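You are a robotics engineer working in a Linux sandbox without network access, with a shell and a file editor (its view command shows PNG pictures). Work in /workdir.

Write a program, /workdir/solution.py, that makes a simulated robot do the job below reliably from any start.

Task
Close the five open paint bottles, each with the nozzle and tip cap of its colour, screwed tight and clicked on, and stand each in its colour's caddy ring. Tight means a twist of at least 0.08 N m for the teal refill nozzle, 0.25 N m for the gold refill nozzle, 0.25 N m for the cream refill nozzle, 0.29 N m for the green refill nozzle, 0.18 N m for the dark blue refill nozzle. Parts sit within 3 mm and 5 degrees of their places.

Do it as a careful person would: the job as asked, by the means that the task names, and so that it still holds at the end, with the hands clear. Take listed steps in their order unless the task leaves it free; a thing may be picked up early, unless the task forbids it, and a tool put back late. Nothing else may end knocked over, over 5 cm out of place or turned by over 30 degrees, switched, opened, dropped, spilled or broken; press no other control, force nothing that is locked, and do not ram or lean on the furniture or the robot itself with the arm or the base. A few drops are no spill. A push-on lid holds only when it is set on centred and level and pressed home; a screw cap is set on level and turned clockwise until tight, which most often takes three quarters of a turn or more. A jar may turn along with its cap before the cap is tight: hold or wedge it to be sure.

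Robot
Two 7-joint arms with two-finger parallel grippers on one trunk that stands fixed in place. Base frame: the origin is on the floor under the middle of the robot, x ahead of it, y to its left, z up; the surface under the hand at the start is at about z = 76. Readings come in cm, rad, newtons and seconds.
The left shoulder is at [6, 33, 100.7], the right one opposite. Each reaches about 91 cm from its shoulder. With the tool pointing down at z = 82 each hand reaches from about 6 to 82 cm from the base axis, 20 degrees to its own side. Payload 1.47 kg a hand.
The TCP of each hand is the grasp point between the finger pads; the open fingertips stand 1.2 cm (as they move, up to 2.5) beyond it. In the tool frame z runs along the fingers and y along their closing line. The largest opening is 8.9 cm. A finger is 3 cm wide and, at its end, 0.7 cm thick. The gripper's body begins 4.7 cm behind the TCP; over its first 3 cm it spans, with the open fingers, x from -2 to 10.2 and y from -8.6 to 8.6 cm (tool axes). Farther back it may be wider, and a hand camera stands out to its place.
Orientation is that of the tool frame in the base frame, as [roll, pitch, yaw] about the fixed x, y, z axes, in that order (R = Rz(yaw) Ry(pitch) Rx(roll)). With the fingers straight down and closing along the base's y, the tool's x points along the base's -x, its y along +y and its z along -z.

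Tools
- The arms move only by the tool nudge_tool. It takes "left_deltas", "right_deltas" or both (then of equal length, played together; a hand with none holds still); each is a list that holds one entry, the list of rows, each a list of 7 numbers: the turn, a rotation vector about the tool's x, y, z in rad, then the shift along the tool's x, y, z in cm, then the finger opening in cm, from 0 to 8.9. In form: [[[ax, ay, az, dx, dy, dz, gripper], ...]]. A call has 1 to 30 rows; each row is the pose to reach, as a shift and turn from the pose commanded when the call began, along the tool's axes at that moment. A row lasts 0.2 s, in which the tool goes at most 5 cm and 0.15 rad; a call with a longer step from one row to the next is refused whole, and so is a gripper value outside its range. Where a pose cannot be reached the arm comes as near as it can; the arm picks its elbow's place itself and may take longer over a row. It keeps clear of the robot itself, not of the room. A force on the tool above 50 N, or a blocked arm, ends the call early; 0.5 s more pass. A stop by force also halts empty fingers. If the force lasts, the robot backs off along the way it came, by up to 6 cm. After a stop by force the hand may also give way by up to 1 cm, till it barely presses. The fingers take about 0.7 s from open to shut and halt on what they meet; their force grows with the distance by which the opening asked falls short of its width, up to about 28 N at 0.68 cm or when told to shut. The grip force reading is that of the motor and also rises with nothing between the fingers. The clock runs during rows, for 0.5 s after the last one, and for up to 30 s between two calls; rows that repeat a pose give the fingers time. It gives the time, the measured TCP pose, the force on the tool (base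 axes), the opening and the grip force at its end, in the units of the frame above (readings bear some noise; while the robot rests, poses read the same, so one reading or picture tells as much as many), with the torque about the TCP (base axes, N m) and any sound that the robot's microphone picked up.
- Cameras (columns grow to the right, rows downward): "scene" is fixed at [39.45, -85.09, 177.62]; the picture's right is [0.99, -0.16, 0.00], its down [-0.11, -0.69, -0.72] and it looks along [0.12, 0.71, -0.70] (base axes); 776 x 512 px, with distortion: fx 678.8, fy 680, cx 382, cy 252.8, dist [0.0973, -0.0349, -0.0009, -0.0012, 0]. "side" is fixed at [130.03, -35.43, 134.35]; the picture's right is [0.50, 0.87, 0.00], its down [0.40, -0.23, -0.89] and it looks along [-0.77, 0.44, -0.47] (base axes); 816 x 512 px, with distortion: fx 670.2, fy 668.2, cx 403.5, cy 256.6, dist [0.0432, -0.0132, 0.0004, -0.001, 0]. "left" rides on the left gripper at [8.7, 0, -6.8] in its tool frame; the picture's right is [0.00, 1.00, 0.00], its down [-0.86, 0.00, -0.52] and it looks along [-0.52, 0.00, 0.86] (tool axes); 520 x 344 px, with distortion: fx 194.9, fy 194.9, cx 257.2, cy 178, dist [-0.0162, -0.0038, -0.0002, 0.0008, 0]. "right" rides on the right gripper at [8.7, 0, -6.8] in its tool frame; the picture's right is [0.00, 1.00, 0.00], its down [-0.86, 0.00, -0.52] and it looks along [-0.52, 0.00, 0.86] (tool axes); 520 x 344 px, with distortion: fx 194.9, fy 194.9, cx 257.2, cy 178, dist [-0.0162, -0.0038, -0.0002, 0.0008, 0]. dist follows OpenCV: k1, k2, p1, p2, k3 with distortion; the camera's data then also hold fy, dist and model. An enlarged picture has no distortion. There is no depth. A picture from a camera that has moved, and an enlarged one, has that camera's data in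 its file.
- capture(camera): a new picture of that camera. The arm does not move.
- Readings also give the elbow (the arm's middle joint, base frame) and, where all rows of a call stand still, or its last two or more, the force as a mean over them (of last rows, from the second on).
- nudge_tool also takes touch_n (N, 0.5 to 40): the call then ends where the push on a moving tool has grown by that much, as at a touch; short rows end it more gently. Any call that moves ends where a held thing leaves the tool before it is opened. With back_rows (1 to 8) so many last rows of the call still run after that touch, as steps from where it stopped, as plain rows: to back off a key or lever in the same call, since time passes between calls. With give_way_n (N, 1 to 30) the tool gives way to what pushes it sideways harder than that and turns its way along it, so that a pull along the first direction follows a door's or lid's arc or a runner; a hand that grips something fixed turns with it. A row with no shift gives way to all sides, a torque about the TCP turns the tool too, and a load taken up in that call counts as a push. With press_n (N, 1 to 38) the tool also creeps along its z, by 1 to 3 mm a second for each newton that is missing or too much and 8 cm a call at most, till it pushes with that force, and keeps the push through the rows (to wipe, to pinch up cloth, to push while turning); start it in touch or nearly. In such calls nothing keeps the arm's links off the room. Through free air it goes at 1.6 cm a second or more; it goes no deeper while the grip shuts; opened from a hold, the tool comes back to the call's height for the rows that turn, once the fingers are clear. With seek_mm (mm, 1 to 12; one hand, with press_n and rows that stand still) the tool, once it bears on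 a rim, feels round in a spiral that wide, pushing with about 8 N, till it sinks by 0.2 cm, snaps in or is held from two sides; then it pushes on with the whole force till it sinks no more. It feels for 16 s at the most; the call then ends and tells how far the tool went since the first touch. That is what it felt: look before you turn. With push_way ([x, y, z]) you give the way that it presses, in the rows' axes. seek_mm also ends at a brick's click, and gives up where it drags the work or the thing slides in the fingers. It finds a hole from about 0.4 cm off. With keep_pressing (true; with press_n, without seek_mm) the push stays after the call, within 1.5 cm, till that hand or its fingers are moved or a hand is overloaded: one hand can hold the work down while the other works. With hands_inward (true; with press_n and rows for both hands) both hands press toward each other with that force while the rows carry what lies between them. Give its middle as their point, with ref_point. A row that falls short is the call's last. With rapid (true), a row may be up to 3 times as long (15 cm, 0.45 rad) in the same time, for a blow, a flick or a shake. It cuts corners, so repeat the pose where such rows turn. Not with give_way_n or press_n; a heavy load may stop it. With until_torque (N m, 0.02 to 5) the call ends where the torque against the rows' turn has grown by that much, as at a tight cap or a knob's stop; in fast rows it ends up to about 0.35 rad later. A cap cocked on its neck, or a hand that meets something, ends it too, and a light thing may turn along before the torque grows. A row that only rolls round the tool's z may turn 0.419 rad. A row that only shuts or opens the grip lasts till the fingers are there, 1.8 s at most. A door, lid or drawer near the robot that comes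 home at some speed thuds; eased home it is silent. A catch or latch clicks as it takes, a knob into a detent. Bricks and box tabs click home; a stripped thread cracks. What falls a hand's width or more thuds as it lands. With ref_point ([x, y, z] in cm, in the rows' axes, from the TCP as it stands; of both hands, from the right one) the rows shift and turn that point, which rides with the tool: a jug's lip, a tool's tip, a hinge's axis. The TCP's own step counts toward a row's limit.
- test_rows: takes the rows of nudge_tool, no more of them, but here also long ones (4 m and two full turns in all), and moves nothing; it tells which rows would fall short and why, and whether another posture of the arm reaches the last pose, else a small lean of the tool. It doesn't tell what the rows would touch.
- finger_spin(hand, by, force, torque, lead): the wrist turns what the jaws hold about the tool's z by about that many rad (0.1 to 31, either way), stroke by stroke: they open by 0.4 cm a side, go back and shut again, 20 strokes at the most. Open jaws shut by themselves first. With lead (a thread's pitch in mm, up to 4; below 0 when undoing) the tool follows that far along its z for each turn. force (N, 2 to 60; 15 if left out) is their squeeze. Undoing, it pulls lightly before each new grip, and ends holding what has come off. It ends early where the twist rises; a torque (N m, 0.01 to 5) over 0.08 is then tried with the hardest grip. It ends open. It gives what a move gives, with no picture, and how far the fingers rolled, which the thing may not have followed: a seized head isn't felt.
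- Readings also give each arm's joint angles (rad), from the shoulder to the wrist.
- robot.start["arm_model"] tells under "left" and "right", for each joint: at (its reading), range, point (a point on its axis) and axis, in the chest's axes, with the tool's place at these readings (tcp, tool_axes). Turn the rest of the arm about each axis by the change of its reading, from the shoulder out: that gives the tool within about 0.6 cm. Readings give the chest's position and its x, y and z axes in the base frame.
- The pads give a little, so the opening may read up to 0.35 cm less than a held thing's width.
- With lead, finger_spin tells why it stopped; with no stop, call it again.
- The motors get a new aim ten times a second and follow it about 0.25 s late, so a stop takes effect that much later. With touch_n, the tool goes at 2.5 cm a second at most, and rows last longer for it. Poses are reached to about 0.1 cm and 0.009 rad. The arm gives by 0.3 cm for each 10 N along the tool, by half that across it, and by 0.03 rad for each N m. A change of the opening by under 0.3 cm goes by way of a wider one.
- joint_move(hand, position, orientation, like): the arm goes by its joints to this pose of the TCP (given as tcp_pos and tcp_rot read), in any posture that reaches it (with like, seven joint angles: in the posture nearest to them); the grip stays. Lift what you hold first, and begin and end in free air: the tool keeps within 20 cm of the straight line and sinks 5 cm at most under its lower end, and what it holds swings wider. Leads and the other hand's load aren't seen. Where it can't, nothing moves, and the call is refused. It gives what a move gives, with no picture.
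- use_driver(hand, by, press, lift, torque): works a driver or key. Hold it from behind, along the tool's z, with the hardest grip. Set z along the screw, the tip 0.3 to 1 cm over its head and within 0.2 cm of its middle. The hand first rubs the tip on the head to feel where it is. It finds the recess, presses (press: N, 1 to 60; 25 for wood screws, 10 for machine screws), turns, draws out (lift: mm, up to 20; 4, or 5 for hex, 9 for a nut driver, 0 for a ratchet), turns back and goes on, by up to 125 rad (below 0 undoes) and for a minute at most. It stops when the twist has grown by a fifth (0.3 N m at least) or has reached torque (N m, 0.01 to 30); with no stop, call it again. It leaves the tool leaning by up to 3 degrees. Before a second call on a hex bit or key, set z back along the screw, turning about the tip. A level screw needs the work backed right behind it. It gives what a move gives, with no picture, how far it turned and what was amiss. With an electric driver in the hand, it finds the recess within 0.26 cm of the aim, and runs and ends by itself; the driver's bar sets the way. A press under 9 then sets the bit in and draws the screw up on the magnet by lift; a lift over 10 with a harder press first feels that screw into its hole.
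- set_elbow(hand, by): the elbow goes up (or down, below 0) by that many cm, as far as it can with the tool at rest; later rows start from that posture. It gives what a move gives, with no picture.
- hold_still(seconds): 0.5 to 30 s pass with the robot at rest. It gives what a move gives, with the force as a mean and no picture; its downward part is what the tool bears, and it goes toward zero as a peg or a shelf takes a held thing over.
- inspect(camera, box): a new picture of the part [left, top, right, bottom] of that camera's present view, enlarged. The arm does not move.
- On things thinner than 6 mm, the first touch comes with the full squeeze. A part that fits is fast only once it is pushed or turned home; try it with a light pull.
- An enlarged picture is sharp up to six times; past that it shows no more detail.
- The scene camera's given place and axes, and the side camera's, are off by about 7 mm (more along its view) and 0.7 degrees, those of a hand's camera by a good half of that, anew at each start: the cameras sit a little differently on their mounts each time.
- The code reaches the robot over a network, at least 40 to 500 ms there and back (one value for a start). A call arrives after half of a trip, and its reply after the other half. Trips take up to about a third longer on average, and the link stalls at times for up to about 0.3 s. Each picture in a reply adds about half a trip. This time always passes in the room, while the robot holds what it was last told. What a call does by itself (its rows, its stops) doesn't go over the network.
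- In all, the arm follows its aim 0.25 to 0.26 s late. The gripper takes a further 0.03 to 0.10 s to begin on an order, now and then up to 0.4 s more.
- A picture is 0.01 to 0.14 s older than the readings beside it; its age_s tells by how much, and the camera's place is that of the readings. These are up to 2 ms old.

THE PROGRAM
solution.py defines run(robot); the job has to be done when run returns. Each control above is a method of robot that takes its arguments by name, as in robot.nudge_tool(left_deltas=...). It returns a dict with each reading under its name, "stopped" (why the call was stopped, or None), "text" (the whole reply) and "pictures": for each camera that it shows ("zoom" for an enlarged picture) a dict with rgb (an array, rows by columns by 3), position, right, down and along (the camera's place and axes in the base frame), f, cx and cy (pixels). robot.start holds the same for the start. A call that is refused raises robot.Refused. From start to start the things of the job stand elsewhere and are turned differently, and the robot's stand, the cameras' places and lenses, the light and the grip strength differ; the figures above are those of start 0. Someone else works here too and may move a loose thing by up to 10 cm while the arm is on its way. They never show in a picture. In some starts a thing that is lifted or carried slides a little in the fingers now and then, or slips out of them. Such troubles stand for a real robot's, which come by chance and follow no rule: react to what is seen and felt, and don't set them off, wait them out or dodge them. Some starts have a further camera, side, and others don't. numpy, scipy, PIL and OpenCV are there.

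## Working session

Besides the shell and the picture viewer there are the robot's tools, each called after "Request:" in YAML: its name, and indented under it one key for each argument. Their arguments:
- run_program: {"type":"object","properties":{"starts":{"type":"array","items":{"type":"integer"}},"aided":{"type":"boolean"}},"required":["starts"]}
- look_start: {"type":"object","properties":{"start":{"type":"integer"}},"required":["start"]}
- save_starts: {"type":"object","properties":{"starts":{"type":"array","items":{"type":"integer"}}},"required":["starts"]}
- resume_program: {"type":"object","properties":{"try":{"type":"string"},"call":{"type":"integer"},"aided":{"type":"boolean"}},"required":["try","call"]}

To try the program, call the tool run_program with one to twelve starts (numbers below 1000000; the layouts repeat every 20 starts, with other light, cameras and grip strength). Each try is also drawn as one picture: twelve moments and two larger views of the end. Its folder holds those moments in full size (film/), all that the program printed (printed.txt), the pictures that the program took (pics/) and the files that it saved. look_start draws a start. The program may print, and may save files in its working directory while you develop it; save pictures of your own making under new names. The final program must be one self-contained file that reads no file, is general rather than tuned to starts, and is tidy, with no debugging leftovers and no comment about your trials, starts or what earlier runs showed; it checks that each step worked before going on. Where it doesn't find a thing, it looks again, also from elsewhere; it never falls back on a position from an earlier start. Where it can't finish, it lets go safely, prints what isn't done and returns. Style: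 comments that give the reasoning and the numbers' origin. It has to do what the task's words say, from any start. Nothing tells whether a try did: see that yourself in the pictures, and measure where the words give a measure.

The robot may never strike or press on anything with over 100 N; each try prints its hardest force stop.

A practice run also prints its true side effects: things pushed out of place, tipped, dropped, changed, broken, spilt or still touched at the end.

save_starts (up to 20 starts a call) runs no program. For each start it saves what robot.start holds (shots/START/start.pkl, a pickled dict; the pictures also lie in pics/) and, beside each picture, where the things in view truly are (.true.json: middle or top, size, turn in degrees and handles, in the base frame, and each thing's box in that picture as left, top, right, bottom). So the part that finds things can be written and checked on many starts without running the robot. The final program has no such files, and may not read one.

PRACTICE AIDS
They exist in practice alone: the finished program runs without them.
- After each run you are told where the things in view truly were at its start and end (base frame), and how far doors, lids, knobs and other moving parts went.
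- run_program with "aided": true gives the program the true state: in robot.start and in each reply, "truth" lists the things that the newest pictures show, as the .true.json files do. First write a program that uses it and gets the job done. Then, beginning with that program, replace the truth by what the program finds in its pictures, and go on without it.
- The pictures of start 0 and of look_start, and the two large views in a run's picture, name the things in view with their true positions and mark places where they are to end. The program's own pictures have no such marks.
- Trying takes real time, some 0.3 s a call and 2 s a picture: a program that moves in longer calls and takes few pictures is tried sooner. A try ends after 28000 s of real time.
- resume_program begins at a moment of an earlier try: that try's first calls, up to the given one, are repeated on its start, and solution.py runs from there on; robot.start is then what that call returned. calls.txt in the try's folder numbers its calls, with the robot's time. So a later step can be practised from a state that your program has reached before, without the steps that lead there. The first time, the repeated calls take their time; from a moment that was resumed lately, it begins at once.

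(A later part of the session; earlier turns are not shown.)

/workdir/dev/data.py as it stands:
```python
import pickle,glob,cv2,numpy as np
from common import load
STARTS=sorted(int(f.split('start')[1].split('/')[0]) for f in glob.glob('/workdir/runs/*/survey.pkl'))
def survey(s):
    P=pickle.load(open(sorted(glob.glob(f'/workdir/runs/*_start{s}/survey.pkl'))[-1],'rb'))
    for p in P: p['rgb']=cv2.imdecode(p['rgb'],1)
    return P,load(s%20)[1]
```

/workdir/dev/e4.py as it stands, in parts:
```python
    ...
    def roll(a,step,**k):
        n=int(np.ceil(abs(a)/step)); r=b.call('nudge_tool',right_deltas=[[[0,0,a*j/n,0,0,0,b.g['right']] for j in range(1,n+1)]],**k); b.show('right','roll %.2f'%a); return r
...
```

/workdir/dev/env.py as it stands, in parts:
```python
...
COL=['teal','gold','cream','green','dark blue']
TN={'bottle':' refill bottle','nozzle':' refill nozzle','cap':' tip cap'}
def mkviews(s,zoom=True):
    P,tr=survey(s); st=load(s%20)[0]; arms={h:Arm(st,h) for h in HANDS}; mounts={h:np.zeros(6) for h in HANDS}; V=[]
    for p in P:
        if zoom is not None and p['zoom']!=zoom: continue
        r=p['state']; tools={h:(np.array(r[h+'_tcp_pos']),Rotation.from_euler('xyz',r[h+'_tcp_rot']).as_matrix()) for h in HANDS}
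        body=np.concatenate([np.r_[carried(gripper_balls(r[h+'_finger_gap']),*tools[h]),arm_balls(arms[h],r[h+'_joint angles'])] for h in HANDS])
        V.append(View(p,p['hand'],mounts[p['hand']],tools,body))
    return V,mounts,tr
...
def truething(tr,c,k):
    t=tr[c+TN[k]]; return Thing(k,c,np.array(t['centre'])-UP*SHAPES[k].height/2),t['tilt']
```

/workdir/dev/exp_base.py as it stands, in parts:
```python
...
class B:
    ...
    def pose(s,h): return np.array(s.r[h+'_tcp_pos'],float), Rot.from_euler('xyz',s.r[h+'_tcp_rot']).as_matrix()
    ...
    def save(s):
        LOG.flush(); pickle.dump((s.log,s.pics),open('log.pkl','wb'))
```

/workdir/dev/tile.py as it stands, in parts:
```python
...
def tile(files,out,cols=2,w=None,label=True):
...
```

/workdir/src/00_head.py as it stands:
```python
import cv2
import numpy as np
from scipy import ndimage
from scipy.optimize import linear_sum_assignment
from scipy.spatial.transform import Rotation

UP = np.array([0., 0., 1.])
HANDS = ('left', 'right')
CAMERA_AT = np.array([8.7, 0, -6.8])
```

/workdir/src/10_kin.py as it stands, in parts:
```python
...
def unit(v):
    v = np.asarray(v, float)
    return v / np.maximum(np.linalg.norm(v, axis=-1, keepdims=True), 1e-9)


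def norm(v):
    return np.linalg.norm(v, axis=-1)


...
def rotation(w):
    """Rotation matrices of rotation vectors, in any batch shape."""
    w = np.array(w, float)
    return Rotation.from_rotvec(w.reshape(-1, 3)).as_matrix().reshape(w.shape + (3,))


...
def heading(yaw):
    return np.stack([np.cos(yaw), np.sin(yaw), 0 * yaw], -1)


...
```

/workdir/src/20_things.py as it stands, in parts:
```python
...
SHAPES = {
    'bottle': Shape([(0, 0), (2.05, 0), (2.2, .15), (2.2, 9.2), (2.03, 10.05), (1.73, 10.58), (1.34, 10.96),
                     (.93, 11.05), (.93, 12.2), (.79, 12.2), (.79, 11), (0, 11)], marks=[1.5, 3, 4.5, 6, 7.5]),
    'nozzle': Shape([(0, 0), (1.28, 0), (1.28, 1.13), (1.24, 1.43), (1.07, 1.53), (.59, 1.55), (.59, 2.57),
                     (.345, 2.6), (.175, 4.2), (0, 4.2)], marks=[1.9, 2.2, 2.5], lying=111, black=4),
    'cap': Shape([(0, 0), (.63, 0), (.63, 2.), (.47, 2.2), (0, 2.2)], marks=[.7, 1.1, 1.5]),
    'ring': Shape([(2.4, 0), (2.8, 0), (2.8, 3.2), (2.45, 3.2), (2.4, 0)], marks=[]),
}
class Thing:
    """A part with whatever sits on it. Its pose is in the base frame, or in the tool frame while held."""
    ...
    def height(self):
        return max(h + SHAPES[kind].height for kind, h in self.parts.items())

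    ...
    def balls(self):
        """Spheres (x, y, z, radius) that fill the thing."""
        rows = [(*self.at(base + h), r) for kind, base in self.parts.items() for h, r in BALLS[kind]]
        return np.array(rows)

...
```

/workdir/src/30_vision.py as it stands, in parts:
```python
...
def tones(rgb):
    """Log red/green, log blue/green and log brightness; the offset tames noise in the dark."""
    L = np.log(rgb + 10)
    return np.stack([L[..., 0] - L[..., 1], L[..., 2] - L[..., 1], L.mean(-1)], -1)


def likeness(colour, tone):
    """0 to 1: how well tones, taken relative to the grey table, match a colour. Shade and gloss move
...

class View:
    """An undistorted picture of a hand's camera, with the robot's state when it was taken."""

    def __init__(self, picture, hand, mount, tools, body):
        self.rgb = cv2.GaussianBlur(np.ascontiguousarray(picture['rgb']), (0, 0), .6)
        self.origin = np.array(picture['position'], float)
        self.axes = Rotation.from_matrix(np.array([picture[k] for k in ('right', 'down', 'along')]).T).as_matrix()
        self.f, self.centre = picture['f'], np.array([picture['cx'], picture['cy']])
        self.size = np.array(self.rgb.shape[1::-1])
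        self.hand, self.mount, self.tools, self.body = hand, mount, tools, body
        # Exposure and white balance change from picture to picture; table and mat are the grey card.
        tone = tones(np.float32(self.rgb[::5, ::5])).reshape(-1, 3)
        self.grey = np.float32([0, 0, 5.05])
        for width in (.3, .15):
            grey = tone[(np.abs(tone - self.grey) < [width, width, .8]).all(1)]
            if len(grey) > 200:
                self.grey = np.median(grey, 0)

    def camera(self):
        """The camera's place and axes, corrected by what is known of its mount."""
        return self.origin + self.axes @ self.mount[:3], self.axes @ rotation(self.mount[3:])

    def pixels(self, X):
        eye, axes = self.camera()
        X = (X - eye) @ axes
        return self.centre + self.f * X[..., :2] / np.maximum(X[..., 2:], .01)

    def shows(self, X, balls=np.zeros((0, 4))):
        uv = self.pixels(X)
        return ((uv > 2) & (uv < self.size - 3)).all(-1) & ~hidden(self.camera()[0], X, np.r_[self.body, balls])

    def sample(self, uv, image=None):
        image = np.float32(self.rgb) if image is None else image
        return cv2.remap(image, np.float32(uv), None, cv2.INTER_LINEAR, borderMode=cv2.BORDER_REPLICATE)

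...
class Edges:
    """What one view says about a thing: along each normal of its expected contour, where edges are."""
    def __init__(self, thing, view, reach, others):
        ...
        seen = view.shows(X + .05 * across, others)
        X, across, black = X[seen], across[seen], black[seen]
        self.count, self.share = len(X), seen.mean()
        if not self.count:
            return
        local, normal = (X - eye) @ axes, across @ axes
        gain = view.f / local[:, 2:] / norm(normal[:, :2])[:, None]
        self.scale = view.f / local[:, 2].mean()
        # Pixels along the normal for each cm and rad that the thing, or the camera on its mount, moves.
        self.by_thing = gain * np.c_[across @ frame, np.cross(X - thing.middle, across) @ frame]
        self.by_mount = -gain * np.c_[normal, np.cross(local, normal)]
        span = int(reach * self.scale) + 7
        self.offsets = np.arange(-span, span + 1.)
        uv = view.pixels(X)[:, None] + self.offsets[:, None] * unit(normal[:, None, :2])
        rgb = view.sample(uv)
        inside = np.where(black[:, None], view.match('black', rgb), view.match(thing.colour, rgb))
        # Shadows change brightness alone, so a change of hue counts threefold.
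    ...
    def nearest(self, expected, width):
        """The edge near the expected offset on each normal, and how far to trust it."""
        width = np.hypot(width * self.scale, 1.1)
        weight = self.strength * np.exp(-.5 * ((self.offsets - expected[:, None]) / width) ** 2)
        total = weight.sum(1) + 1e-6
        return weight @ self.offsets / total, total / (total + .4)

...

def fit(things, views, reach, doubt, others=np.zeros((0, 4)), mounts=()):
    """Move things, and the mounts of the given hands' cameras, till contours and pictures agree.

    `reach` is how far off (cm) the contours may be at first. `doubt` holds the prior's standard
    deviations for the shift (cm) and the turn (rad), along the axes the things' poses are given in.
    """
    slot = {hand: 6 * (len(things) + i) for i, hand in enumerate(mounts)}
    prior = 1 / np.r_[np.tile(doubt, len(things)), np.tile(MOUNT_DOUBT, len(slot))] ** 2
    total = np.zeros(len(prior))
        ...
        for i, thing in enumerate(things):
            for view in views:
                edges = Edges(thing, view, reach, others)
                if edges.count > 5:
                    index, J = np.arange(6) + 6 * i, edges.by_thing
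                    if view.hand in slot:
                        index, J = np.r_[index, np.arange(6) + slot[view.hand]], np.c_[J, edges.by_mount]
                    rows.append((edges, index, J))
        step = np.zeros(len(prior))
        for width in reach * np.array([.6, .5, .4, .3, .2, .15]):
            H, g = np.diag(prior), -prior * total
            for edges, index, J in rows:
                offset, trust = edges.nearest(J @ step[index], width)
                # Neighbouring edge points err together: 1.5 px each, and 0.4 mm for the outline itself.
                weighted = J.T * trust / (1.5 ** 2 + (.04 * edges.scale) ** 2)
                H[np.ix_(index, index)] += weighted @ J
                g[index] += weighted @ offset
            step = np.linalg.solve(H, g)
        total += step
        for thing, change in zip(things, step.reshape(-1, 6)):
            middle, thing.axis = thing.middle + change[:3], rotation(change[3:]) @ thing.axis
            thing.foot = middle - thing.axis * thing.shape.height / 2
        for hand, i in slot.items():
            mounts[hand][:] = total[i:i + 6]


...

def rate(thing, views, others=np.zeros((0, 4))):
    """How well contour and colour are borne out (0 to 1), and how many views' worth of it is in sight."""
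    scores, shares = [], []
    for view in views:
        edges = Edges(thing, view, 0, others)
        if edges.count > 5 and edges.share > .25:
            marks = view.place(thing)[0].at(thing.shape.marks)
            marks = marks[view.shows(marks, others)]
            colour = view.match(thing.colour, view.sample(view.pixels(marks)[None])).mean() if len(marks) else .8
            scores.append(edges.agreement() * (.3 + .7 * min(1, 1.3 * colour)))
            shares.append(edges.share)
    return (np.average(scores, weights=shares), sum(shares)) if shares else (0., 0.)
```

View /workdir/v/a.png

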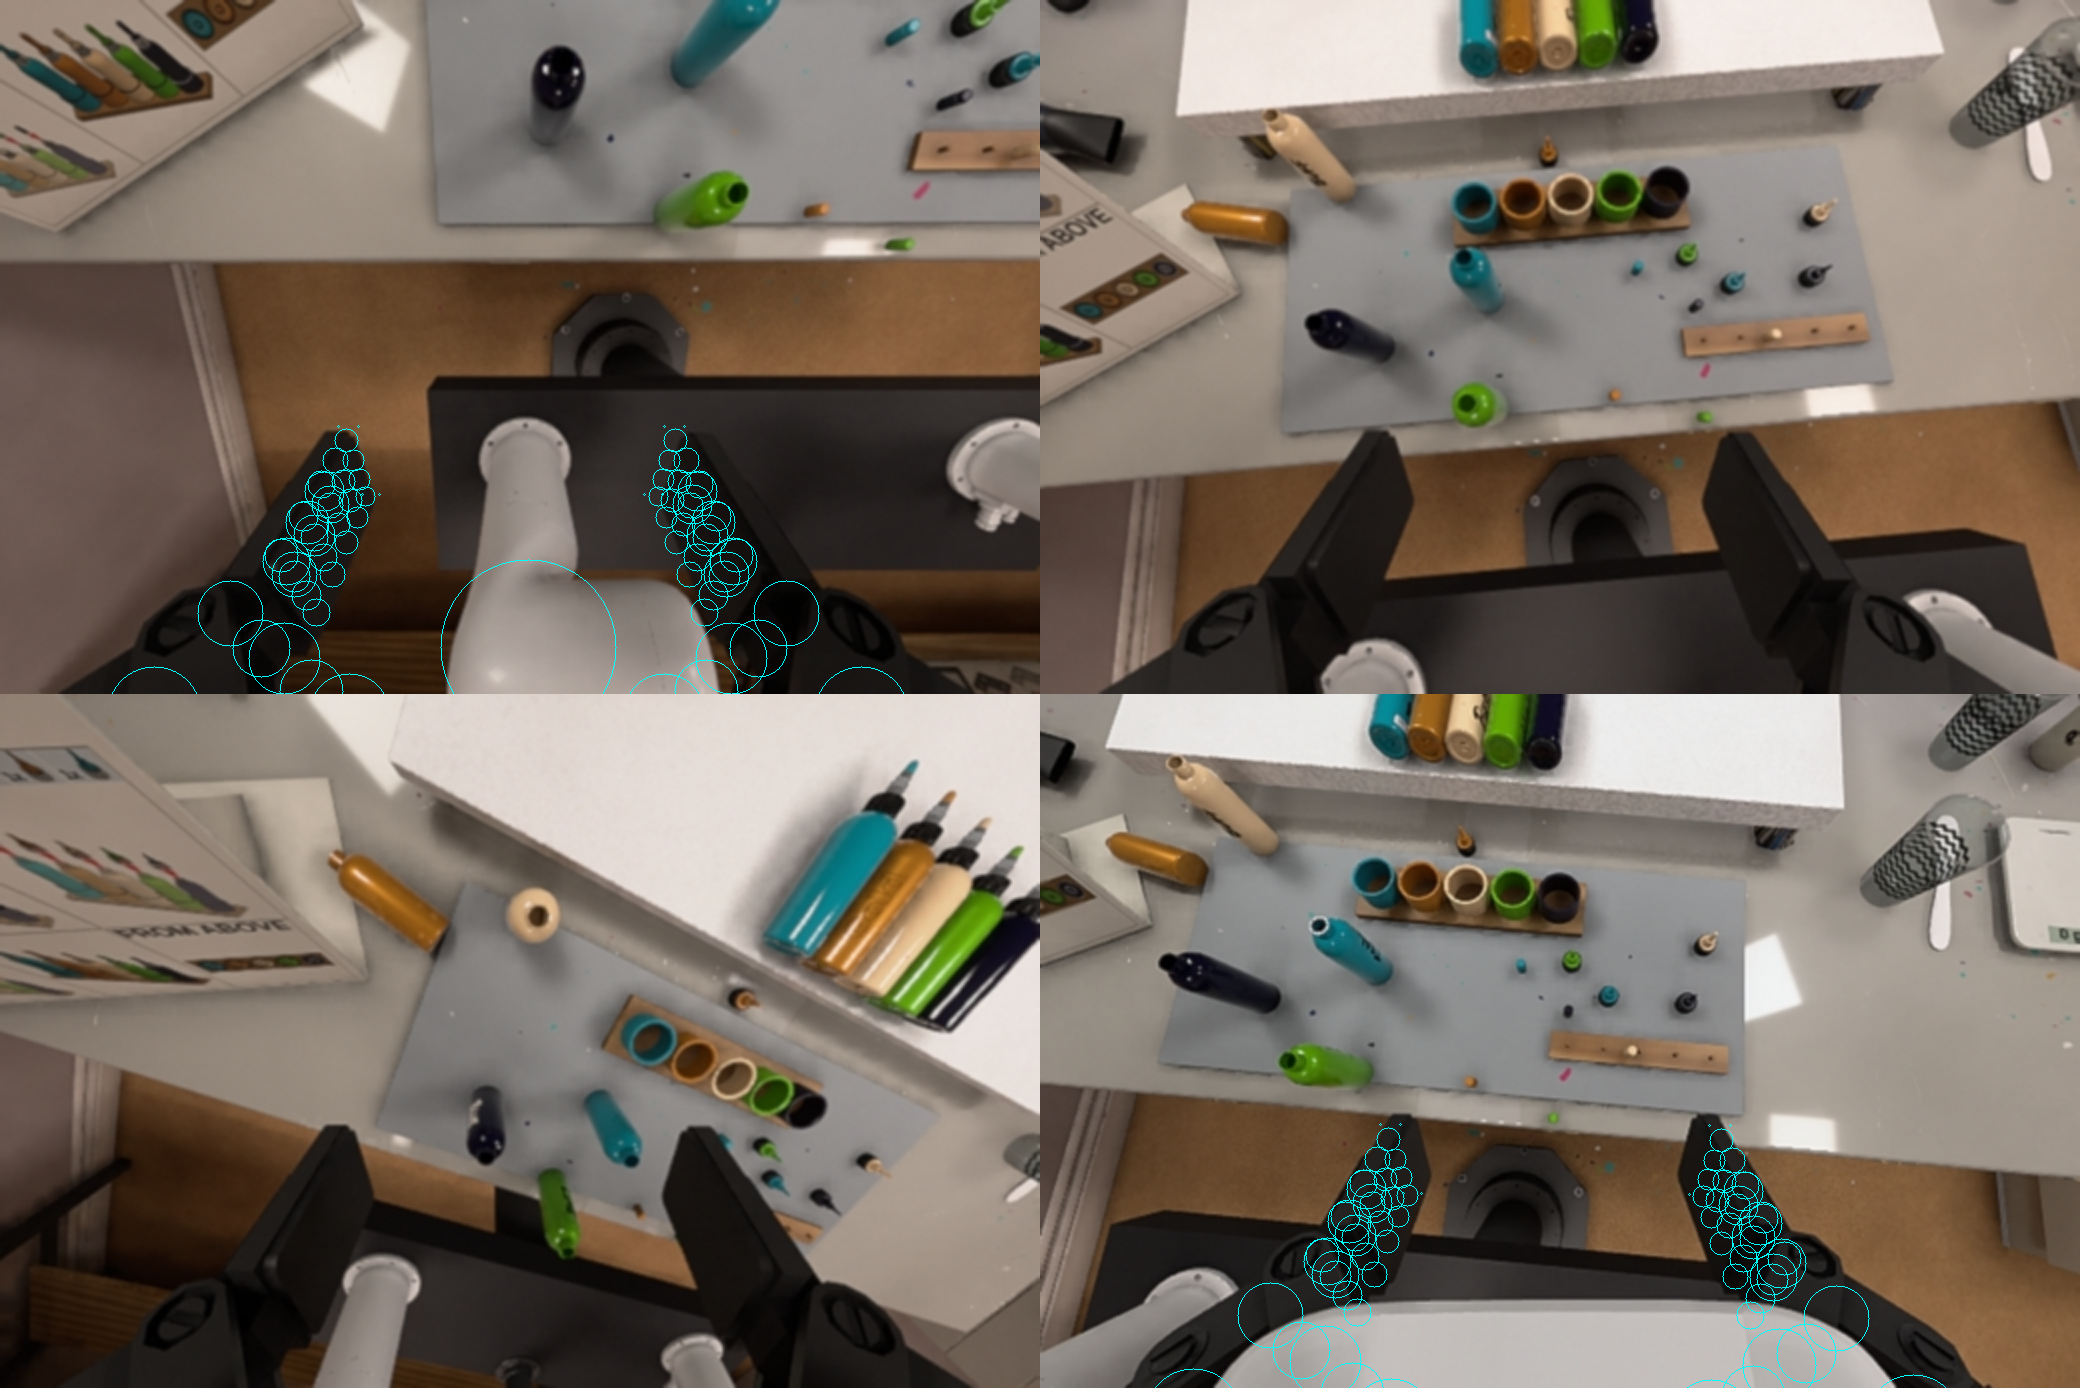

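```bash
cd /workdir; python - <<'E'
import re
p='src/30_vision.py'; s=open(p).read()
old=s[s.index("        step = np.zeros(len(prior))\n"):s.index("        total += step")]
new='''        step, swell = np.zeros(len(prior)), np.zeros(len(rows))
        for width in reach * np.array([.6, .5, .4, .3, .2, .15]):
            H, g = np.diag(prior), -prior * total
            for k, (edges, index, J) in enumerate(rows):
                expected = J @ step[index]
                offset, trust = edges.nearest(expected + swell[k], width)
                # Neighbouring edge points err together: 1.5 px each, and 0.4 mm for the outline itself.
                weight = trust / (1.5 ** 2 + (.04 * edges.scale) ** 2)
                # Blur and gloss swell or shrink a whole contour by a little; that says nothing of its pose.
                share = weight / (weight.sum() + 1 / (.3 + .02 * edges.scale) ** 2)
                swell[k] = share @ (offset - expected)
                weighted = (J - share @ J).T * weight
                H[np.ix_(index, index)] += weighted @ J
                g[index] += weighted @ offset
            step = np.linalg.solve(H, g)
'''
s=s.replace(old,new); open(p,'w').write(s)
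p='src/20_things.py'; s=open(p).read()
s=s.replace("""(0, 0), (2.05, 0), (2.2, .15), (2.2, 9.2), (2.03, 10.05), (1.73, 10.58), (1.34, 10.96),
                     (.93, 11.05), (.93, 12.2), (.79, 12.2), (.79, 11), (0, 11)]""","""(0, 0), (2., 0), (2.14, .15), (2.14, 9.3), (2., 10.05), (1.73, 10.58), (1.34, 10.96),
                     (.94, 11.05), (.94, 12.15), (.79, 12.15), (.79, 11), (0, 11)]""")
s=s.replace("[(2.4, 0), (2.8, 0), (2.8, 3.2), (2.45, 3.2), (2.4, 0)]","[(2.36, 0), (2.74, 0), (2.74, 3.12), (2.38, 3.12), (2.36, 0)]")
s=s.replace("[(0, 0), (.63, 0), (.63, 2.), (.47, 2.2), (0, 2.2)]","[(0, 0), (.61, 0), (.61, 2.), (.47, 2.2), (0, 2.2)]")
open(p,'w').write(s)
E
cat > /tmp/a.py <<'E'
exec(open('/workdir/dev/env.py').read())
for s in STARTS:
  for hs in (HANDS,('left',),('right',)):
    V,mounts,tr=mkviews(s); V=[v for v in V if v.hand in hs]
    cd=tr['bottle caddy']; T=[];C=[]
    for k,c in enumerate(COL):
        T.append(Thing('ring',c,np.array(cd['centre'])*[1,1,0]+[0,0,78]+heading(np.radians(cd['yaw']))*6*(k-2)))
        for kind in TN:
            t,tilt=truething(tr,c,kind)
            if tilt<2: T.append(t)
    T=[t for t in T if rate(t,V)[1]>2.5]
    C=np.array([t.foot for t in T]); t0=time.time()
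    big=[t for t in T if t.kind in('ring','bottle')]
    fit(big,V,1.2,[1,1,1,.001,.001,.001],mounts=mounts)
    fit(T,V,.5,[1,1,1,.001,.001,.001],mounts=mounts)
    E=np.array([t.foot for t in T])-C; K=np.array([t.kind for t in T])
    print(s,len(hs),*[f'{k} {np.median(E[K==k],0)}' for k in ('ring','bottle','nozzle','cap')],*[mounts[h]*[1,1,1,57,57,57] for h in hs])
E
python /tmp/a.py 2>&1 | grep -v -i warn | cut -c1-200
```

```text
  return _methods._mean(a, axis=axis, dtype=dtype,
  ret = um.true_divide(
121 2 ring [ 0.01 -0.09  0.16] bottle [ 0.   -0.12  0.09] nozzle [ 0.02 -0.05  0.17] cap [ 0.04 -0.05  0.15] [-0.03  0.16  0.83  0.67 -0.31 -0.07] [ 0.2   0.2  -0.89  0.13  0.24 -0.14]
121 1 ring [-0.03 -0.18  0.15] bottle [-0.04 -0.18  0.07] nozzle [-0.04 -0.16  0.17] cap [-0.04 -0.15  0.14] [-0.02  0.23  0.83  0.74 -0.26 -0.03]
121 1 ring [ 0.06  0.06 -0.05] bottle [ 0.04  0.04 -0.06] nozzle [0.04 0.03 0.06] cap [ 0.06  0.05 -0.03] [ 0.04  0.03 -0.93 -0.07  0.34 -0.07]
123 2 ring [0.05 0.11 0.06] bottle [-0.    0.09 -0.01] nozzle [0.01 0.06 0.06] cap [0.04 0.   0.01] [-0.48  0.05  0.04  0.54  0.42  0.02] [-0.1   0.4  -0.26 -0.01 -0.24  0.16]
123 1 ring [0.05 0.15 0.19] bottle [0.01 0.16 0.11] nozzle [-0.01  0.13  0.16] cap [0.02 0.1  0.09] [-0.53  0.1   0.01  0.59  0.42  0.03]
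123 1 ring [0.08 0.02 0.03] bottle [-0.   -0.01 -0.03] nozzle [ 0.03 -0.02  0.06] cap [ 0.06 -0.05  0.04] [-0.06  0.29 -0.25 -0.13 -0.23  0.15]
126 2 ring [ 0.04 -0.08  0.13] bottle [-0.02 -0.08  0.09] nozzle [ 0.05 -0.02  0.14] cap [ 0.09 -0.1   0.11] [ 0.44  0.02 -0.16  0.04  0.37 -0.17] [ 0.45  0.47  0.55 -0.06 -0.12 -0.12]
126 1 ring [-0.07 -0.13  0.09] bottle [-0.11 -0.1   0.12] nozzle [-0.08 -0.08  0.23] cap [-0.07 -0.12  0.14] [ 0.38  0.12 -0.11  0.11  0.42  0.02]
126 1 ring [ 0.12 -0.06  0.03] bottle [ 0.08 -0.05 -0.02] nozzle [ 0.12 -0.04  0.06] cap [ 0.15 -0.1  -0.  ] [ 0.37  0.26  0.51 -0.27 -0.03 -0.06]
130 2 ring [0.07 0.   0.19] bottle [ 0.07 -0.09  0.12] nozzle [ 0.09 -0.02  0.17] cap [ 0.1  -0.    0.16] [ 0.05  0.29  0.09 -0.06  0.15  0.04] [ 0.27 -0.45  0.25  0.43 -0.28 -0.08]
130 1 ring [ 0.09 -0.12  0.13] bottle [ 0.11 -0.12  0.14] nozzle [ 0.1  -0.12  0.22] cap [ 0.09 -0.09  0.21] [0.08 0.34 0.04 0.   0.17 0.03]
130 1 ring [0.06 0.13 0.1 ] bottle [0.13 0.07 0.04] nozzle [0.08 0.03 0.06] cap [0.11 0.06 0.07] [ 0.18 -0.54  0.24  0.32 -0.25 -0.11]
132 2 ring [-0.04  0.06  0.05] bottle [ 0.04  0.06 -0.01] nozzle [-0.09 -0.01  0.1 ] cap [-0.    0.06  0.02] [ 0.17 -0.18  0.48 -0.37 -0.47 -0.45] [-0.17 -0.21 -0.5  -0.25 -0.24  0.04]
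132 1 ring [0.04 0.11 0.1 ] bottle [0.07 0.12 0.11] nozzle [-0.06  0.09  0.12] cap [0.05 0.14 0.09] [ 0.15 -0.2   0.4  -0.38 -0.51 -0.5 ]
132 1 ring [-0.11 -0.04  0.13] bottle [-0.04 -0.04 -0.01] nozzle [-0.12 -0.02  0.04] cap [-0.08 -0.05  0.06] [-0.09 -0.12 -0.38 -0.15 -0.25 -0.05]
134 2 ring [0.09 0.1  0.07] bottle [0.09 0.09 0.09] nozzle [0.04 0.11 0.13] cap [0.04 0.1  0.05] [0.06 0.11 0.36 0.14 0.01 0.01] [ 0.57 -0.1  -0.49 -0.21 -0.51 -0.6 ]
134 1 ring [0.2  0.03 0.05] bottle [0.14 0.08 0.16] nozzle [0.15 0.08 0.18] cap [0.15 0.06 0.1 ] [ 0.09  0.08  0.25  0.13 -0.   -0.08]
134 1 ring [0.01 0.15 0.07] bottle [-0.01  0.16  0.  ] nozzle [-0.04  0.16  0.08] cap [-0.03  0.17 -0.01] [ 0.48 -0.05 -0.45 -0.19 -0.46 -0.66]
136 2 ring [-0.08 -0.03 -0.01] bottle [-0.12 -0.05  0.01] nozzle [-0.05 -0.03  0.14] cap [-0.07 -0.05  0.06] [-0.18  0.08 -0.42 -0.   -0.61  0.18] [ 0.09 -0.11 -0.47 -0.3  -0.04  0.12]
136 1 ring [-0.13  0.    0.14] bottle [-0.14 -0.02  0.06] nozzle [-0.13 -0.    0.11] cap [-0.1   0.01  0.12] [-0.25  0.16 -0.4   0.08 -0.58  0.26]
136 1 ring [ 0.1  -0.07 -0.14] bottle [nan nan nan] nozzle [ 0.03 -0.06  0.15] cap [ 0.08 -0.09  0.04] [-0.06 -0.44 -0.55 -0.62  0.16  0.29]
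137 2 ring [-0.15 -0.04  0.05] bottle [-0.14  0.    0.  ] nozzle [-0.13 -0.04  0.09] cap [-0.11 -0.09  0.03] [ 0.31  0.01 -0.35 -0.21  0.17  0.44] [-0.13  0.09 -0.13 -0.09 -0.01  0.44]
137 1 ring [-0.19  0.02  0.14] bottle [-0.16  0.04  0.05] nozzle [-0.13  0.03  0.12] cap [-0.13  0.02  0.11] [ 0.24  0.06 -0.33 -0.16  0.18  0.5 ]
137 1 ring [-0.1  -0.08  0.  ] bottle [-0.08 -0.1   0.02] nozzle [-0.11 -0.11  0.13] cap [-0.07 -0.15  0.06] [-0.09 -0.   -0.15 -0.19 -0.01  0.46]
```

```bash
cd /workdir; cat > /tmp/a.py <<'E'
exec(open('/workdir/dev/env.py').read())
for s in (121,130,137):
    V,mounts,tr=mkviews(s)
    cd=tr['bottle caddy']; T=[];C=[]
    for k,c in enumerate(COL):
        for kind in TN:
            t,tilt=truething(tr,c,kind)
            if tilt<2: T.append(t)
    C=np.array([t.foot for t in T])
    fit(T,V,1.2,[1,1,1,.001,.001,.001],mounts=mounts); fit(T,V,.5,[1,1,1,.001,.001,.001],mounts=mounts)
    off=np.array([t.foot for t in T])-C; off-=np.median(off,0)
    for t,c,o in zip(T,C,off): t.foot=c+np.clip(o,-.05,.05)
    fit(T,V,.4,[.001]*6,mounts=mounts); print(s,*[mounts[h]*[1,1,1,57,57,57] for h in HANDS])
    for i,v in enumerate(V):
        R=[]
        for t in T:
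            if t.kind=='bottle': continue
            e=Edges(t,v,.3,np.concatenate([o.balls() for o in T if o is not t]))
            if e.count>10 and e.share>.9:
                o,w=e.nearest(np.zeros(e.count),.15); n=unit(e.by_mount[:,:2])*-1
                A=np.c_[n,np.ones(len(n))]*np.sqrt(w)[:,None]; R.append(np.linalg.lstsq(A,o*np.sqrt(w),rcond=None)[0][:2])
        if len(R)>2: print('  ',v.hand,i//2%7,i%2,len(R),np.mean(R,0),np.std(R,0))
E
python /tmp/a.py 2>&1 | cut -c1-200 | paste - - 
```

```text
121 [-0.03  0.03  0.89  0.49 -0.36 -0.07] [ 0.08  0.1  -0.85  0.    0.32 -0.13]	   left 0 1 4 [-0.13  0.66] [0.34 0.14]
   left 1 1 8 [0.13 0.02] [0.13 0.07]	   left 2 1 8 [0.08 0.78] [0.14 0.18]
   left 3 1 8 [ 0.59 -0.38] [0.28 0.26]	   left 5 0 3 [-0.31 -0.4 ] [0.06 0.25]
   left 5 1 5 [-0.35 -0.54] [0.05 0.21]	   right 0 0 7 [0.22 0.23] [0.17 0.04]
   right 1 0 5 [-0.13  0.1 ] [0.07 0.15]	   right 1 1 7 [-0.09  0.07] [0.11 0.16]
   right 2 0 6 [-0.2   0.11] [0.17 0.08]	   right 2 1 8 [-0.08  0.13] [0.13 0.05]
   right 3 0 3 [0.11 0.  ] [0.16 0.13]	   right 5 0 9 [ 0.21 -0.15] [0.07 0.13]
   right 5 1 7 [ 0.19 -0.1 ] [0.09 0.15]	130 [-0.01  0.25  0.17 -0.2   0.18  0.07] [ 0.24 -0.51  0.29  0.27 -0.27 -0.14]
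   left 1 1 9 [ 0.11 -0.17] [0.14 0.12]	   left 2 1 7 [0.57 0.51] [0.21 0.09]
   left 3 1 4 [ 0.01 -0.12] [0.02 0.09]	   right 0 0 5 [ 0.16 -0.09] [0.1 0.3]
   right 1 0 3 [-0.15 -0.02] [0.03 0.09]	   right 1 1 7 [-0.15 -0.14] [0.05 0.17]
   right 2 0 3 [-0.11  0.29] [0.07 0.15]	   right 2 1 6 [-0.02  0.16] [0.15 0.2 ]
   right 4 0 3 [-0.07  0.01] [0.22 0.17]	   right 4 1 3 [-0.02  0.06] [0.21 0.11]
   right 5 0 5 [0.41 0.11] [0.09 0.04]	   right 5 1 5 [0.36 0.15] [0.09 0.06]
   right 6 0 3 [-0.29  0.52] [0.17 0.11]	   right 6 1 3 [-0.26  0.4 ] [0.18 0.16]
137 [ 0.38 -0.22 -0.43 -0.43  0.05  0.38] [-0.24 -0.14 -0.19 -0.28  0.06  0.48]	   left 1 1 7 [-0.05  0.08] [0.14 0.13]
   left 2 1 8 [-0.45  0.24] [0.21 0.11]	   left 3 1 7 [0.61 0.04] [0.13 0.15]
   right 0 0 6 [ 0.26 -0.03] [0.2  0.17]	   right 1 1 7 [0.09 0.12] [0.12 0.16]
   right 2 0 3 [ 0.29 -0.2 ] [0.11 0.2 ]	   right 2 1 8 [ 0.41 -0.11] [0.1  0.21]
   right 5 0 7 [-0.79  0.02] [0.24 0.09]	   right 5 1 5 [-0.67  0.12] [0.27 0.16]
   right 6 0 5 [ 0.11 -0.53] [0.3  0.32]	   right 6 1 4 [ 0.19 -0.51] [0.28 0.31]
```

```bash
cd /workdir; python - <<'E'
p='src/30_vision.py'; s=open(p).read()
a=s.index("def fit("); b=s.index("def rate(")
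s=s[:a]+'''def fit(things, views, reach, doubt, others=NO_BALLS, errors=()):
    """Move things till their contours and the pictures agree (least squares, coarse to fine).

    `reach` is how far off (cm) the contours may be at first. `doubt` holds the prior's standard
    deviations for the shift (cm) and the turn (rad), along the axes the things' poses are given in.
    `errors` lists camera pose errors to solve for as well.
    """
    errors = list(dict.fromkeys(errors))
    slot = {error: 6 * (len(things) + i) + np.arange(6) for i, error in enumerate(errors)}
    doubts = np.broadcast_to(doubt, (len(things), 6))
    prior = 1 / np.concatenate([*doubts, *(error.doubt for error in errors)]) ** 2
    total = np.concatenate([0 * doubts.ravel(), *(error.value for error in errors)])
    for reach in (reach, reach / 2.5, reach / 6):
        rows = []
        for i, thing in enumerate(things):
            for view in views:
                edges = Edges(thing, view, reach, others)
                if edges.count > 5:
                    slots = [slot[error] for error in (view.mount, view.stance) if error in slot]
                    rows.append((edges, np.concatenate([6 * i + np.arange(6), *slots]),
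                                 np.hstack([edges.by_thing] + [edges.by_camera] * len(slots))))
        step, swell = np.zeros(len(prior)), np.zeros(len(rows))
        for width in reach * np.array([.6, .5, .4, .3, .2, .15]):
            H, g = np.diag(prior), -prior * total
            for k, (edges, index, J) in enumerate(rows):
                expected = J @ step[index]
                offset, trust = edges.nearest(expected + swell[k], width)
                # Neighbouring edge points err together: 1.5 px each, and 0.4 mm for the outline itself.
                weight = trust / (1.5 ** 2 + (.04 * edges.scale) ** 2)
                # Blur and gloss swell or shrink a whole contour by a little; that says nothing of its pose.
                share = weight / (weight.sum() + 1 / (.3 + .02 * edges.scale) ** 2)
                swell[k] = share @ (offset - expected)
                weighted = (J - share @ J).T * weight
                H[np.ix_(index, index)] += weighted @ J
                g[index] += weighted @ offset
            step = np.linalg.solve(H, g)
        total += step
        for thing, change in zip(things, step.reshape(-1, 6)):
            middle, thing.axis = thing.middle + change[:3], rotation(change[3:]) @ thing.axis
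            thing.foot = middle - thing.axis * thing.shape.height / 2
        for error, index in slot.items():
            error.value = total[index]


'''+s[b:]
s=s.replace("np.zeros((0, 4))","NO_BALLS").replace("by_mount","by_camera")
s=s.replace('''class View:''','''class PoseError:
    """Shift (cm) and turn (rad) of a camera from where it is said to be, in its own axes."""

    def __init__(self, shift, turn):
        self.value, self.doubt = np.zeros(6), np.r_[shift, turn, turn, turn]


class View:''')
s=s.replace("def __init__(self, picture, hand, mount, tools, body):","def __init__(self, picture, hand, mount, stance, tools, body):")
s=s.replace("self.hand, self.mount, self.tools, self.body = hand, mount, tools, body","self.hand, self.mount, self.stance, self.tools, self.body = hand, mount, stance, tools, body")
s=s.replace('''        """The camera's place and axes, corrected by what is known of its mount."""
        return self.origin + self.axes @ self.mount[:3], self.axes @ rotation(self.mount[3:])''','''        """The camera's place and axes, corrected for the errors of its mount and of the arm's stance."""
        error = self.mount.value + self.stance.value
        return self.origin + self.axes @ error[:3], self.axes @ rotation(error[3:])''')
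s=s.replace("or the camera on its mount, moves","or the camera, moves")
open(p,'w').write(s)
p='src/00_head.py'; s=open(p).read()
s+='''NO_BALLS = np.zeros((0, 4))
COLOURS = ('teal', 'gold', 'cream', 'green', 'dark blue')
TABLE = 76.
'''
open(p,'w').write(s)
p='dev/env.py'; s=open(p).read()
s=s.replace("mounts={h:np.zeros(6) for h in HANDS}; V=[]","mounts={h:PoseError([.4,.4,.6],.007) for h in HANDS}; V=[]; ST={}")
s=s.replace("V.append(View(p,p['hand'],mounts[p['hand']],tools,body))","V.append(View(p,p['hand'],mounts[p['hand']],ST.setdefault(tuple(p['position']),PoseError([.06]*3,.0012)),tools,body)); V[-1].zoom=p['zoom']")
open(p,'w').write(s)
E
cat > src/40_find.py <<'E'
# ---------------------------------------------------------------- finding things

UPRIGHT = np.array([2, 2, .5, .001, .001, .001])
ANY_POSE = np.array([2, 2, .7, .25, .25, .25])


class Plan:
    """Top views of the table, made by averaging many pictures at some height. What is at that height
    comes out sharp and strong; what is higher or lower is smeared out by the parallax."""
    CELL = .3

    def __init__(self, views, low=(22, -66), high=(96, 72)):
        self.views, self.low = views, np.array(low, float)
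        self.x, self.y = (np.arange(a, b, self.CELL) for a, b in zip(low, high))
        self.layers = {}

    def warps(self, z):
        """For each view: itself, its tones on the grid at height z, and where it sees the grid."""
        X = np.stack(np.broadcast_arrays(self.x[:, None], self.y, z), -1)
        for view in self.views:
            coarse = X[::6, ::6]
            seen = view.shows(coarse.reshape(-1, 3)).reshape(coarse.shape[:2])
            if seen.any():
                rows, columns = (np.flatnonzero(seen.any(k)) * 6 for k in (1, 0))
                part = np.s_[rows[0]:rows[-1] + 1, columns[0]:columns[-1] + 1]
                uv = view.pixels(X[part])
                seen = np.kron(seen, np.ones((6, 6), bool))[:len(self.x), :len(self.y)][part]
                yield part, tones(view.sample(uv)) - view.grey, seen & ((uv > 0) & (uv < view.size - 1)).all(-1)

    def layer(self, z):
        """For each colour, the mean likeness at height z."""
        if z not in self.layers:
            count = np.zeros((len(self.x), len(self.y)), np.float32)
            sums = {colour: 0 * count for colour in COLOURS + ('black',)}
            for part, tone, seen in self.warps(z):
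                count[part] += seen
                for colour, total in sums.items():
                    total[part] += seen * likeness(colour, tone)
            self.layers[z] = {colour: total / (count + .5) for colour, total in sums.items()}
        return self.layers[z]

    def blur(self, image, cm):
        return cv2.GaussianBlur(image, (0, 0), cm / self.CELL)

    def peaks(self, score, apart, count):
        top = np.argwhere((score == ndimage.maximum_filter(score, int(2 * apart / self.CELL))) & (score > .02))
        return self.low + self.CELL * top[np.argsort(-score[tuple(top.T)])][:count]

    def guesses(self, kind, colour):
        """Where the middle of such a thing might be, the likeliest place first."""
        if kind == 'bottle':
            low = self.layer(TABLE + 2.4)[colour]
            tall = np.mean([self.layer(TABLE + h)[colour] for h in (2.4, 5.1, 9)], 0)
            maps = [(tall, 1.2, 4), (low - self.layer(TABLE + 9)[colour], 2.2, 6)]
        elif kind == 'nozzle':
            maps = []
            for h in (1.9, 1.):
                own, black = (self.blur(self.layer(TABLE + h)[c], .7) for c in (colour, 'black'))
                maps.append((np.sqrt(own * black), .3, 2.5))
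        else:
            maps = [(self.layer(TABLE + h)[colour], .3, 1.2) for h in (1.9, 1.)]
        lists = [self.peaks(self.blur(image, inner) - self.blur(image, outer), 2 * inner + .6, 14)
                 for image, inner, outer in maps]
        places = []
        for place in (places[k] for k in range(14) for places in lists if k < len(places)):
            if all(norm(place - other) > .5 + maps[0][1] for other in places):
                places.append(place)
        return places

    def caddy(self):
        """The row of rings, as the middle and direction at which all five rims show best."""
        r = self.CELL * np.hypot(*np.mgrid[-15:16, -15:16])
        rim, round_it = np.abs(r - 2.55) < .25, np.abs(r - 3.7) < .5
        kernel = np.float32(rim / rim.sum() - .5 * round_it / round_it.sum())
        maps = [self.blur(cv2.filter2D(self.layer(TABLE + 5.1)[colour], -1, kernel), .3) for colour in COLOURS]
        best = []
        for yaw in np.radians(np.arange(0, 360, 2.)):
            step = heading(yaw)[:2] * RING_PITCH / self.CELL
            score = sum(np.roll(m, np.int32(np.round((2 - k) * step)), (0, 1)) for k, m in enumerate(maps))
            best.append((score.max(), yaw, *np.unravel_index(score.argmax(), score.shape)))
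        _, yaw, i, j = max(best)
        middle = np.array([self.x[i], self.y[j], TABLE + 2])
        return [Thing('ring', colour, middle + (k - 2) * RING_PITCH * heading(yaw)) for k, colour in enumerate(COLOURS)]


RING_PITCH = 6.
E
cat > /tmp/a.py <<'E'
exec(open('/workdir/dev/env.py').read())
for s in STARTS:
    V,mounts,tr=mkviews(s); t0=time.time()
    pl=Plan(V); rings=pl.caddy(); cd=tr['bottle caddy']
    out=[]
    for kind in TN:
        for c in COL:
            g=np.array(pl.guesses(kind,c)); d=norm(g-tr[c+TN[kind]]['centre'][:2]); k=np.argmax(d<(3 if kind=='bottle' else 1.5))
            out.append(f"{k}:{d[k]:.1f}"+'*'*(tr[c+TN[kind]]['tilt']>3))
    print(s,round(time.time()-t0,1),rings[2].foot-cd['centre'],*out)
E
python /tmp/a.py 2>&1 | cut -c1-200
```

```text
121 3.0 [-0.2 -0.2 -1. ] 0:0.3 1:2.2* 0:0.4 0:0.4 0:0.3 0:0.3 1:0.4 0:0.4 0:0.5 0:0.3 0:0.3 1:0.1 0:18.2 1:0.1 0:0.3
123 1.9 [-0.4 -0.1 -1. ] 0:0.1 0:0.6 0:0.6 0:0.1 0:0.4 1:0.3 0:0.4 0:39.4* 1:0.1 1:0.1 1:0.0 1:0.2 0:0.1 0:0.1 9:0.6
126 2.1 [ 0.   0.4 -1. ] 0:0.6 0:0.6 0:0.6 1:2.8* 0:0.5 0:0.5 0:0.7 0:0.5 0:0.5 0:0.5 0:0.5 1:0.7 5:0.5 1:0.7 1:0.7
130 2.2 [-0.5 -0.  -1. ] 0:0.2 0:0.8 0:0.2 0:0.1 0:0.1 0:0.4 0:0.8 2:0.8 1:0.5 0:0.2 1:0.2 7:0.9 14:0.3 1:0.3 2:1.0*
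132 2.2 [-0.1 -0.5 -1. ] 0:0.2 0:0.6 0:0.5 0:0.2 0:0.3 1:0.5 0:0.4 0:13.3* 0:0.5 0:0.4 0:0.2 0:0.3 0:0.2 0:0.3 0:0.2
134 2.1 [-0.2 -0.1 -1. ] 1:2.9* 0:0.6 1:2.7* 0:0.5 0:0.1 0:0.7 4:0.3* 1:0.7 0:0.4 0:0.1 0:0.2 0:0.3 6:0.1 0:0.1 0:0.2
136 1.9 [-0.3 -0.4 -1. ] 0:0.9 0:0.4 0:0.4* 0:0.5 0:0.3 1:0.7 0:0.4 1:0.2 0:1.0 0:0.2 0:0.4 1:0.5 1:0.4 0:0.2 0:0.1
137 2.0 [-0.1  0.1 -1. ] 0:0.5 0:0.9 0:0.5 0:0.4 0:0.3 0:0.1 0:0.6 0:1.2* 0:1.1 0:0.3 0:0.0 2:0.1 2:0.1 1:0.2 1:0.1
```

```bash
cd /workdir; cat >> src/40_find.py <<'E'


def stereo(views):
    """Points on textured surfaces and edges, from three wide views a few cm apart (a plane sweep)."""
    def detail(view):
        light = np.log(np.float32(view.rgb).mean(-1) + 10)
        return cv2.GaussianBlur(light, (0, 0), .7) - cv2.GaussianBlur(light, (0, 0), 3)

    def lens(view):
        return np.array([[view.f, 0, view.centre[0]], [0, view.f, view.centre[1]], [0, 0, 1]])

    first, (eye, axes), own = views[0], views[0].camera(), detail(views[0])
    nearness = np.arange(1 / 110, 1 / 11, 1 / 1100)
    cost = np.zeros((len(nearness),) + own.shape, np.float32)
    for view in views[1:]:
        (origin, frame), other = view.camera(), detail(view)
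        for k, near in enumerate(nearness):
            H = lens(view) @ frame.T @ (axes + near * np.outer(eye - origin, UP)) @ np.linalg.inv(lens(first))
            moved = cv2.warpPerspective(other, H, tuple(first.size), flags=cv2.INTER_LINEAR | cv2.WARP_INVERSE_MAP)
            cost[k] += cv2.blur((moved - own) ** 2, (7, 7))
    energy = cv2.blur(own ** 2, (7, 7))
    strong = (np.abs(own) > .012) & (own ** 2 > energy)
    v, u = np.nonzero(strong)
    cost = cost[:, v, u]
    k, n = np.clip(cost.argmin(0), 1, len(cost) - 2), np.arange(len(u))
    before, best, after = cost[k - 1, n], cost[k, n], cost[k + 1, n]
    rival = np.where(np.abs(np.arange(len(cost))[:, None] - k) > 4, cost, np.inf).min(0)
    near = nearness[k] + np.clip(.5 * (before - after) / (before + after - 2 * best + 1e-9), -1, 1) / 1100
    X = eye + np.c_[(np.c_[u, v] - first.centre) / first.f, np.ones(len(u))] / near[:, None] @ axes.T
    X = X[(best < .35 * rival) & (best < .5 * energy[v, u])]
    return X[np.all([view.shows(X) for view in views], 0)]
E
cat > /tmp/a.py <<'E'
exec(open('/workdir/dev/env.py').read())
ims=[]
for s in (121,123,134,136):
    V,mounts,tr=mkviews(s,None); Z=[v for v in V if v.zoom]; W=[v for v in V if not v.zoom]
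    T=Plan(Z).caddy()+[t for t,tilt in (truething(tr,c,k) for c in COL for k in TN) if tilt<2]
    fit(T,Z,1.2,UPRIGHT,errors=list(mounts.values()));fit(T,Z,.4,UPRIGHT,errors=[e for v in Z for e in (v.mount,v.stance)])
    t0=time.time(); X=np.concatenate([stereo(W[i:i+3]) for i in range(0,len(W),3)]); print(s,len(X),time.time()-t0)
    np.save(f'/tmp/pts{s}.npy',X)
    X=X[X[:,2]>75]; X=X[np.argsort(X[:,2])]
    im=np.zeros((620,960,3),np.uint8); col=cv2.applyColorMap(np.uint8(np.clip((X[:,2]-75)*9,0,255))[:,None],cv2.COLORMAP_TURBO)[:,0,::-1]
    i=np.clip((100-X[:,0])*6,0,479).astype(int); j=np.clip((85-X[:,1])*6,0,959).astype(int); im[i,j]=col
    m=(np.abs(X[:,1]-10)<25); i=np.clip(619-(X[m,2]-75)*8,480,619).astype(int); j=np.clip((X[m,0]-20)*8,0,959).astype(int); im[i,j]=col[m]
    ims.append(im)
tile(ims,'v/a.png',2)
E
python /tmp/a.py 2>&1 | cut -c1-200
```

```text
121 104243 17.958070755004883
123 104725 14.60757327079773
134 105212 10.821914434432983
136 88426 6.718074798583984
```

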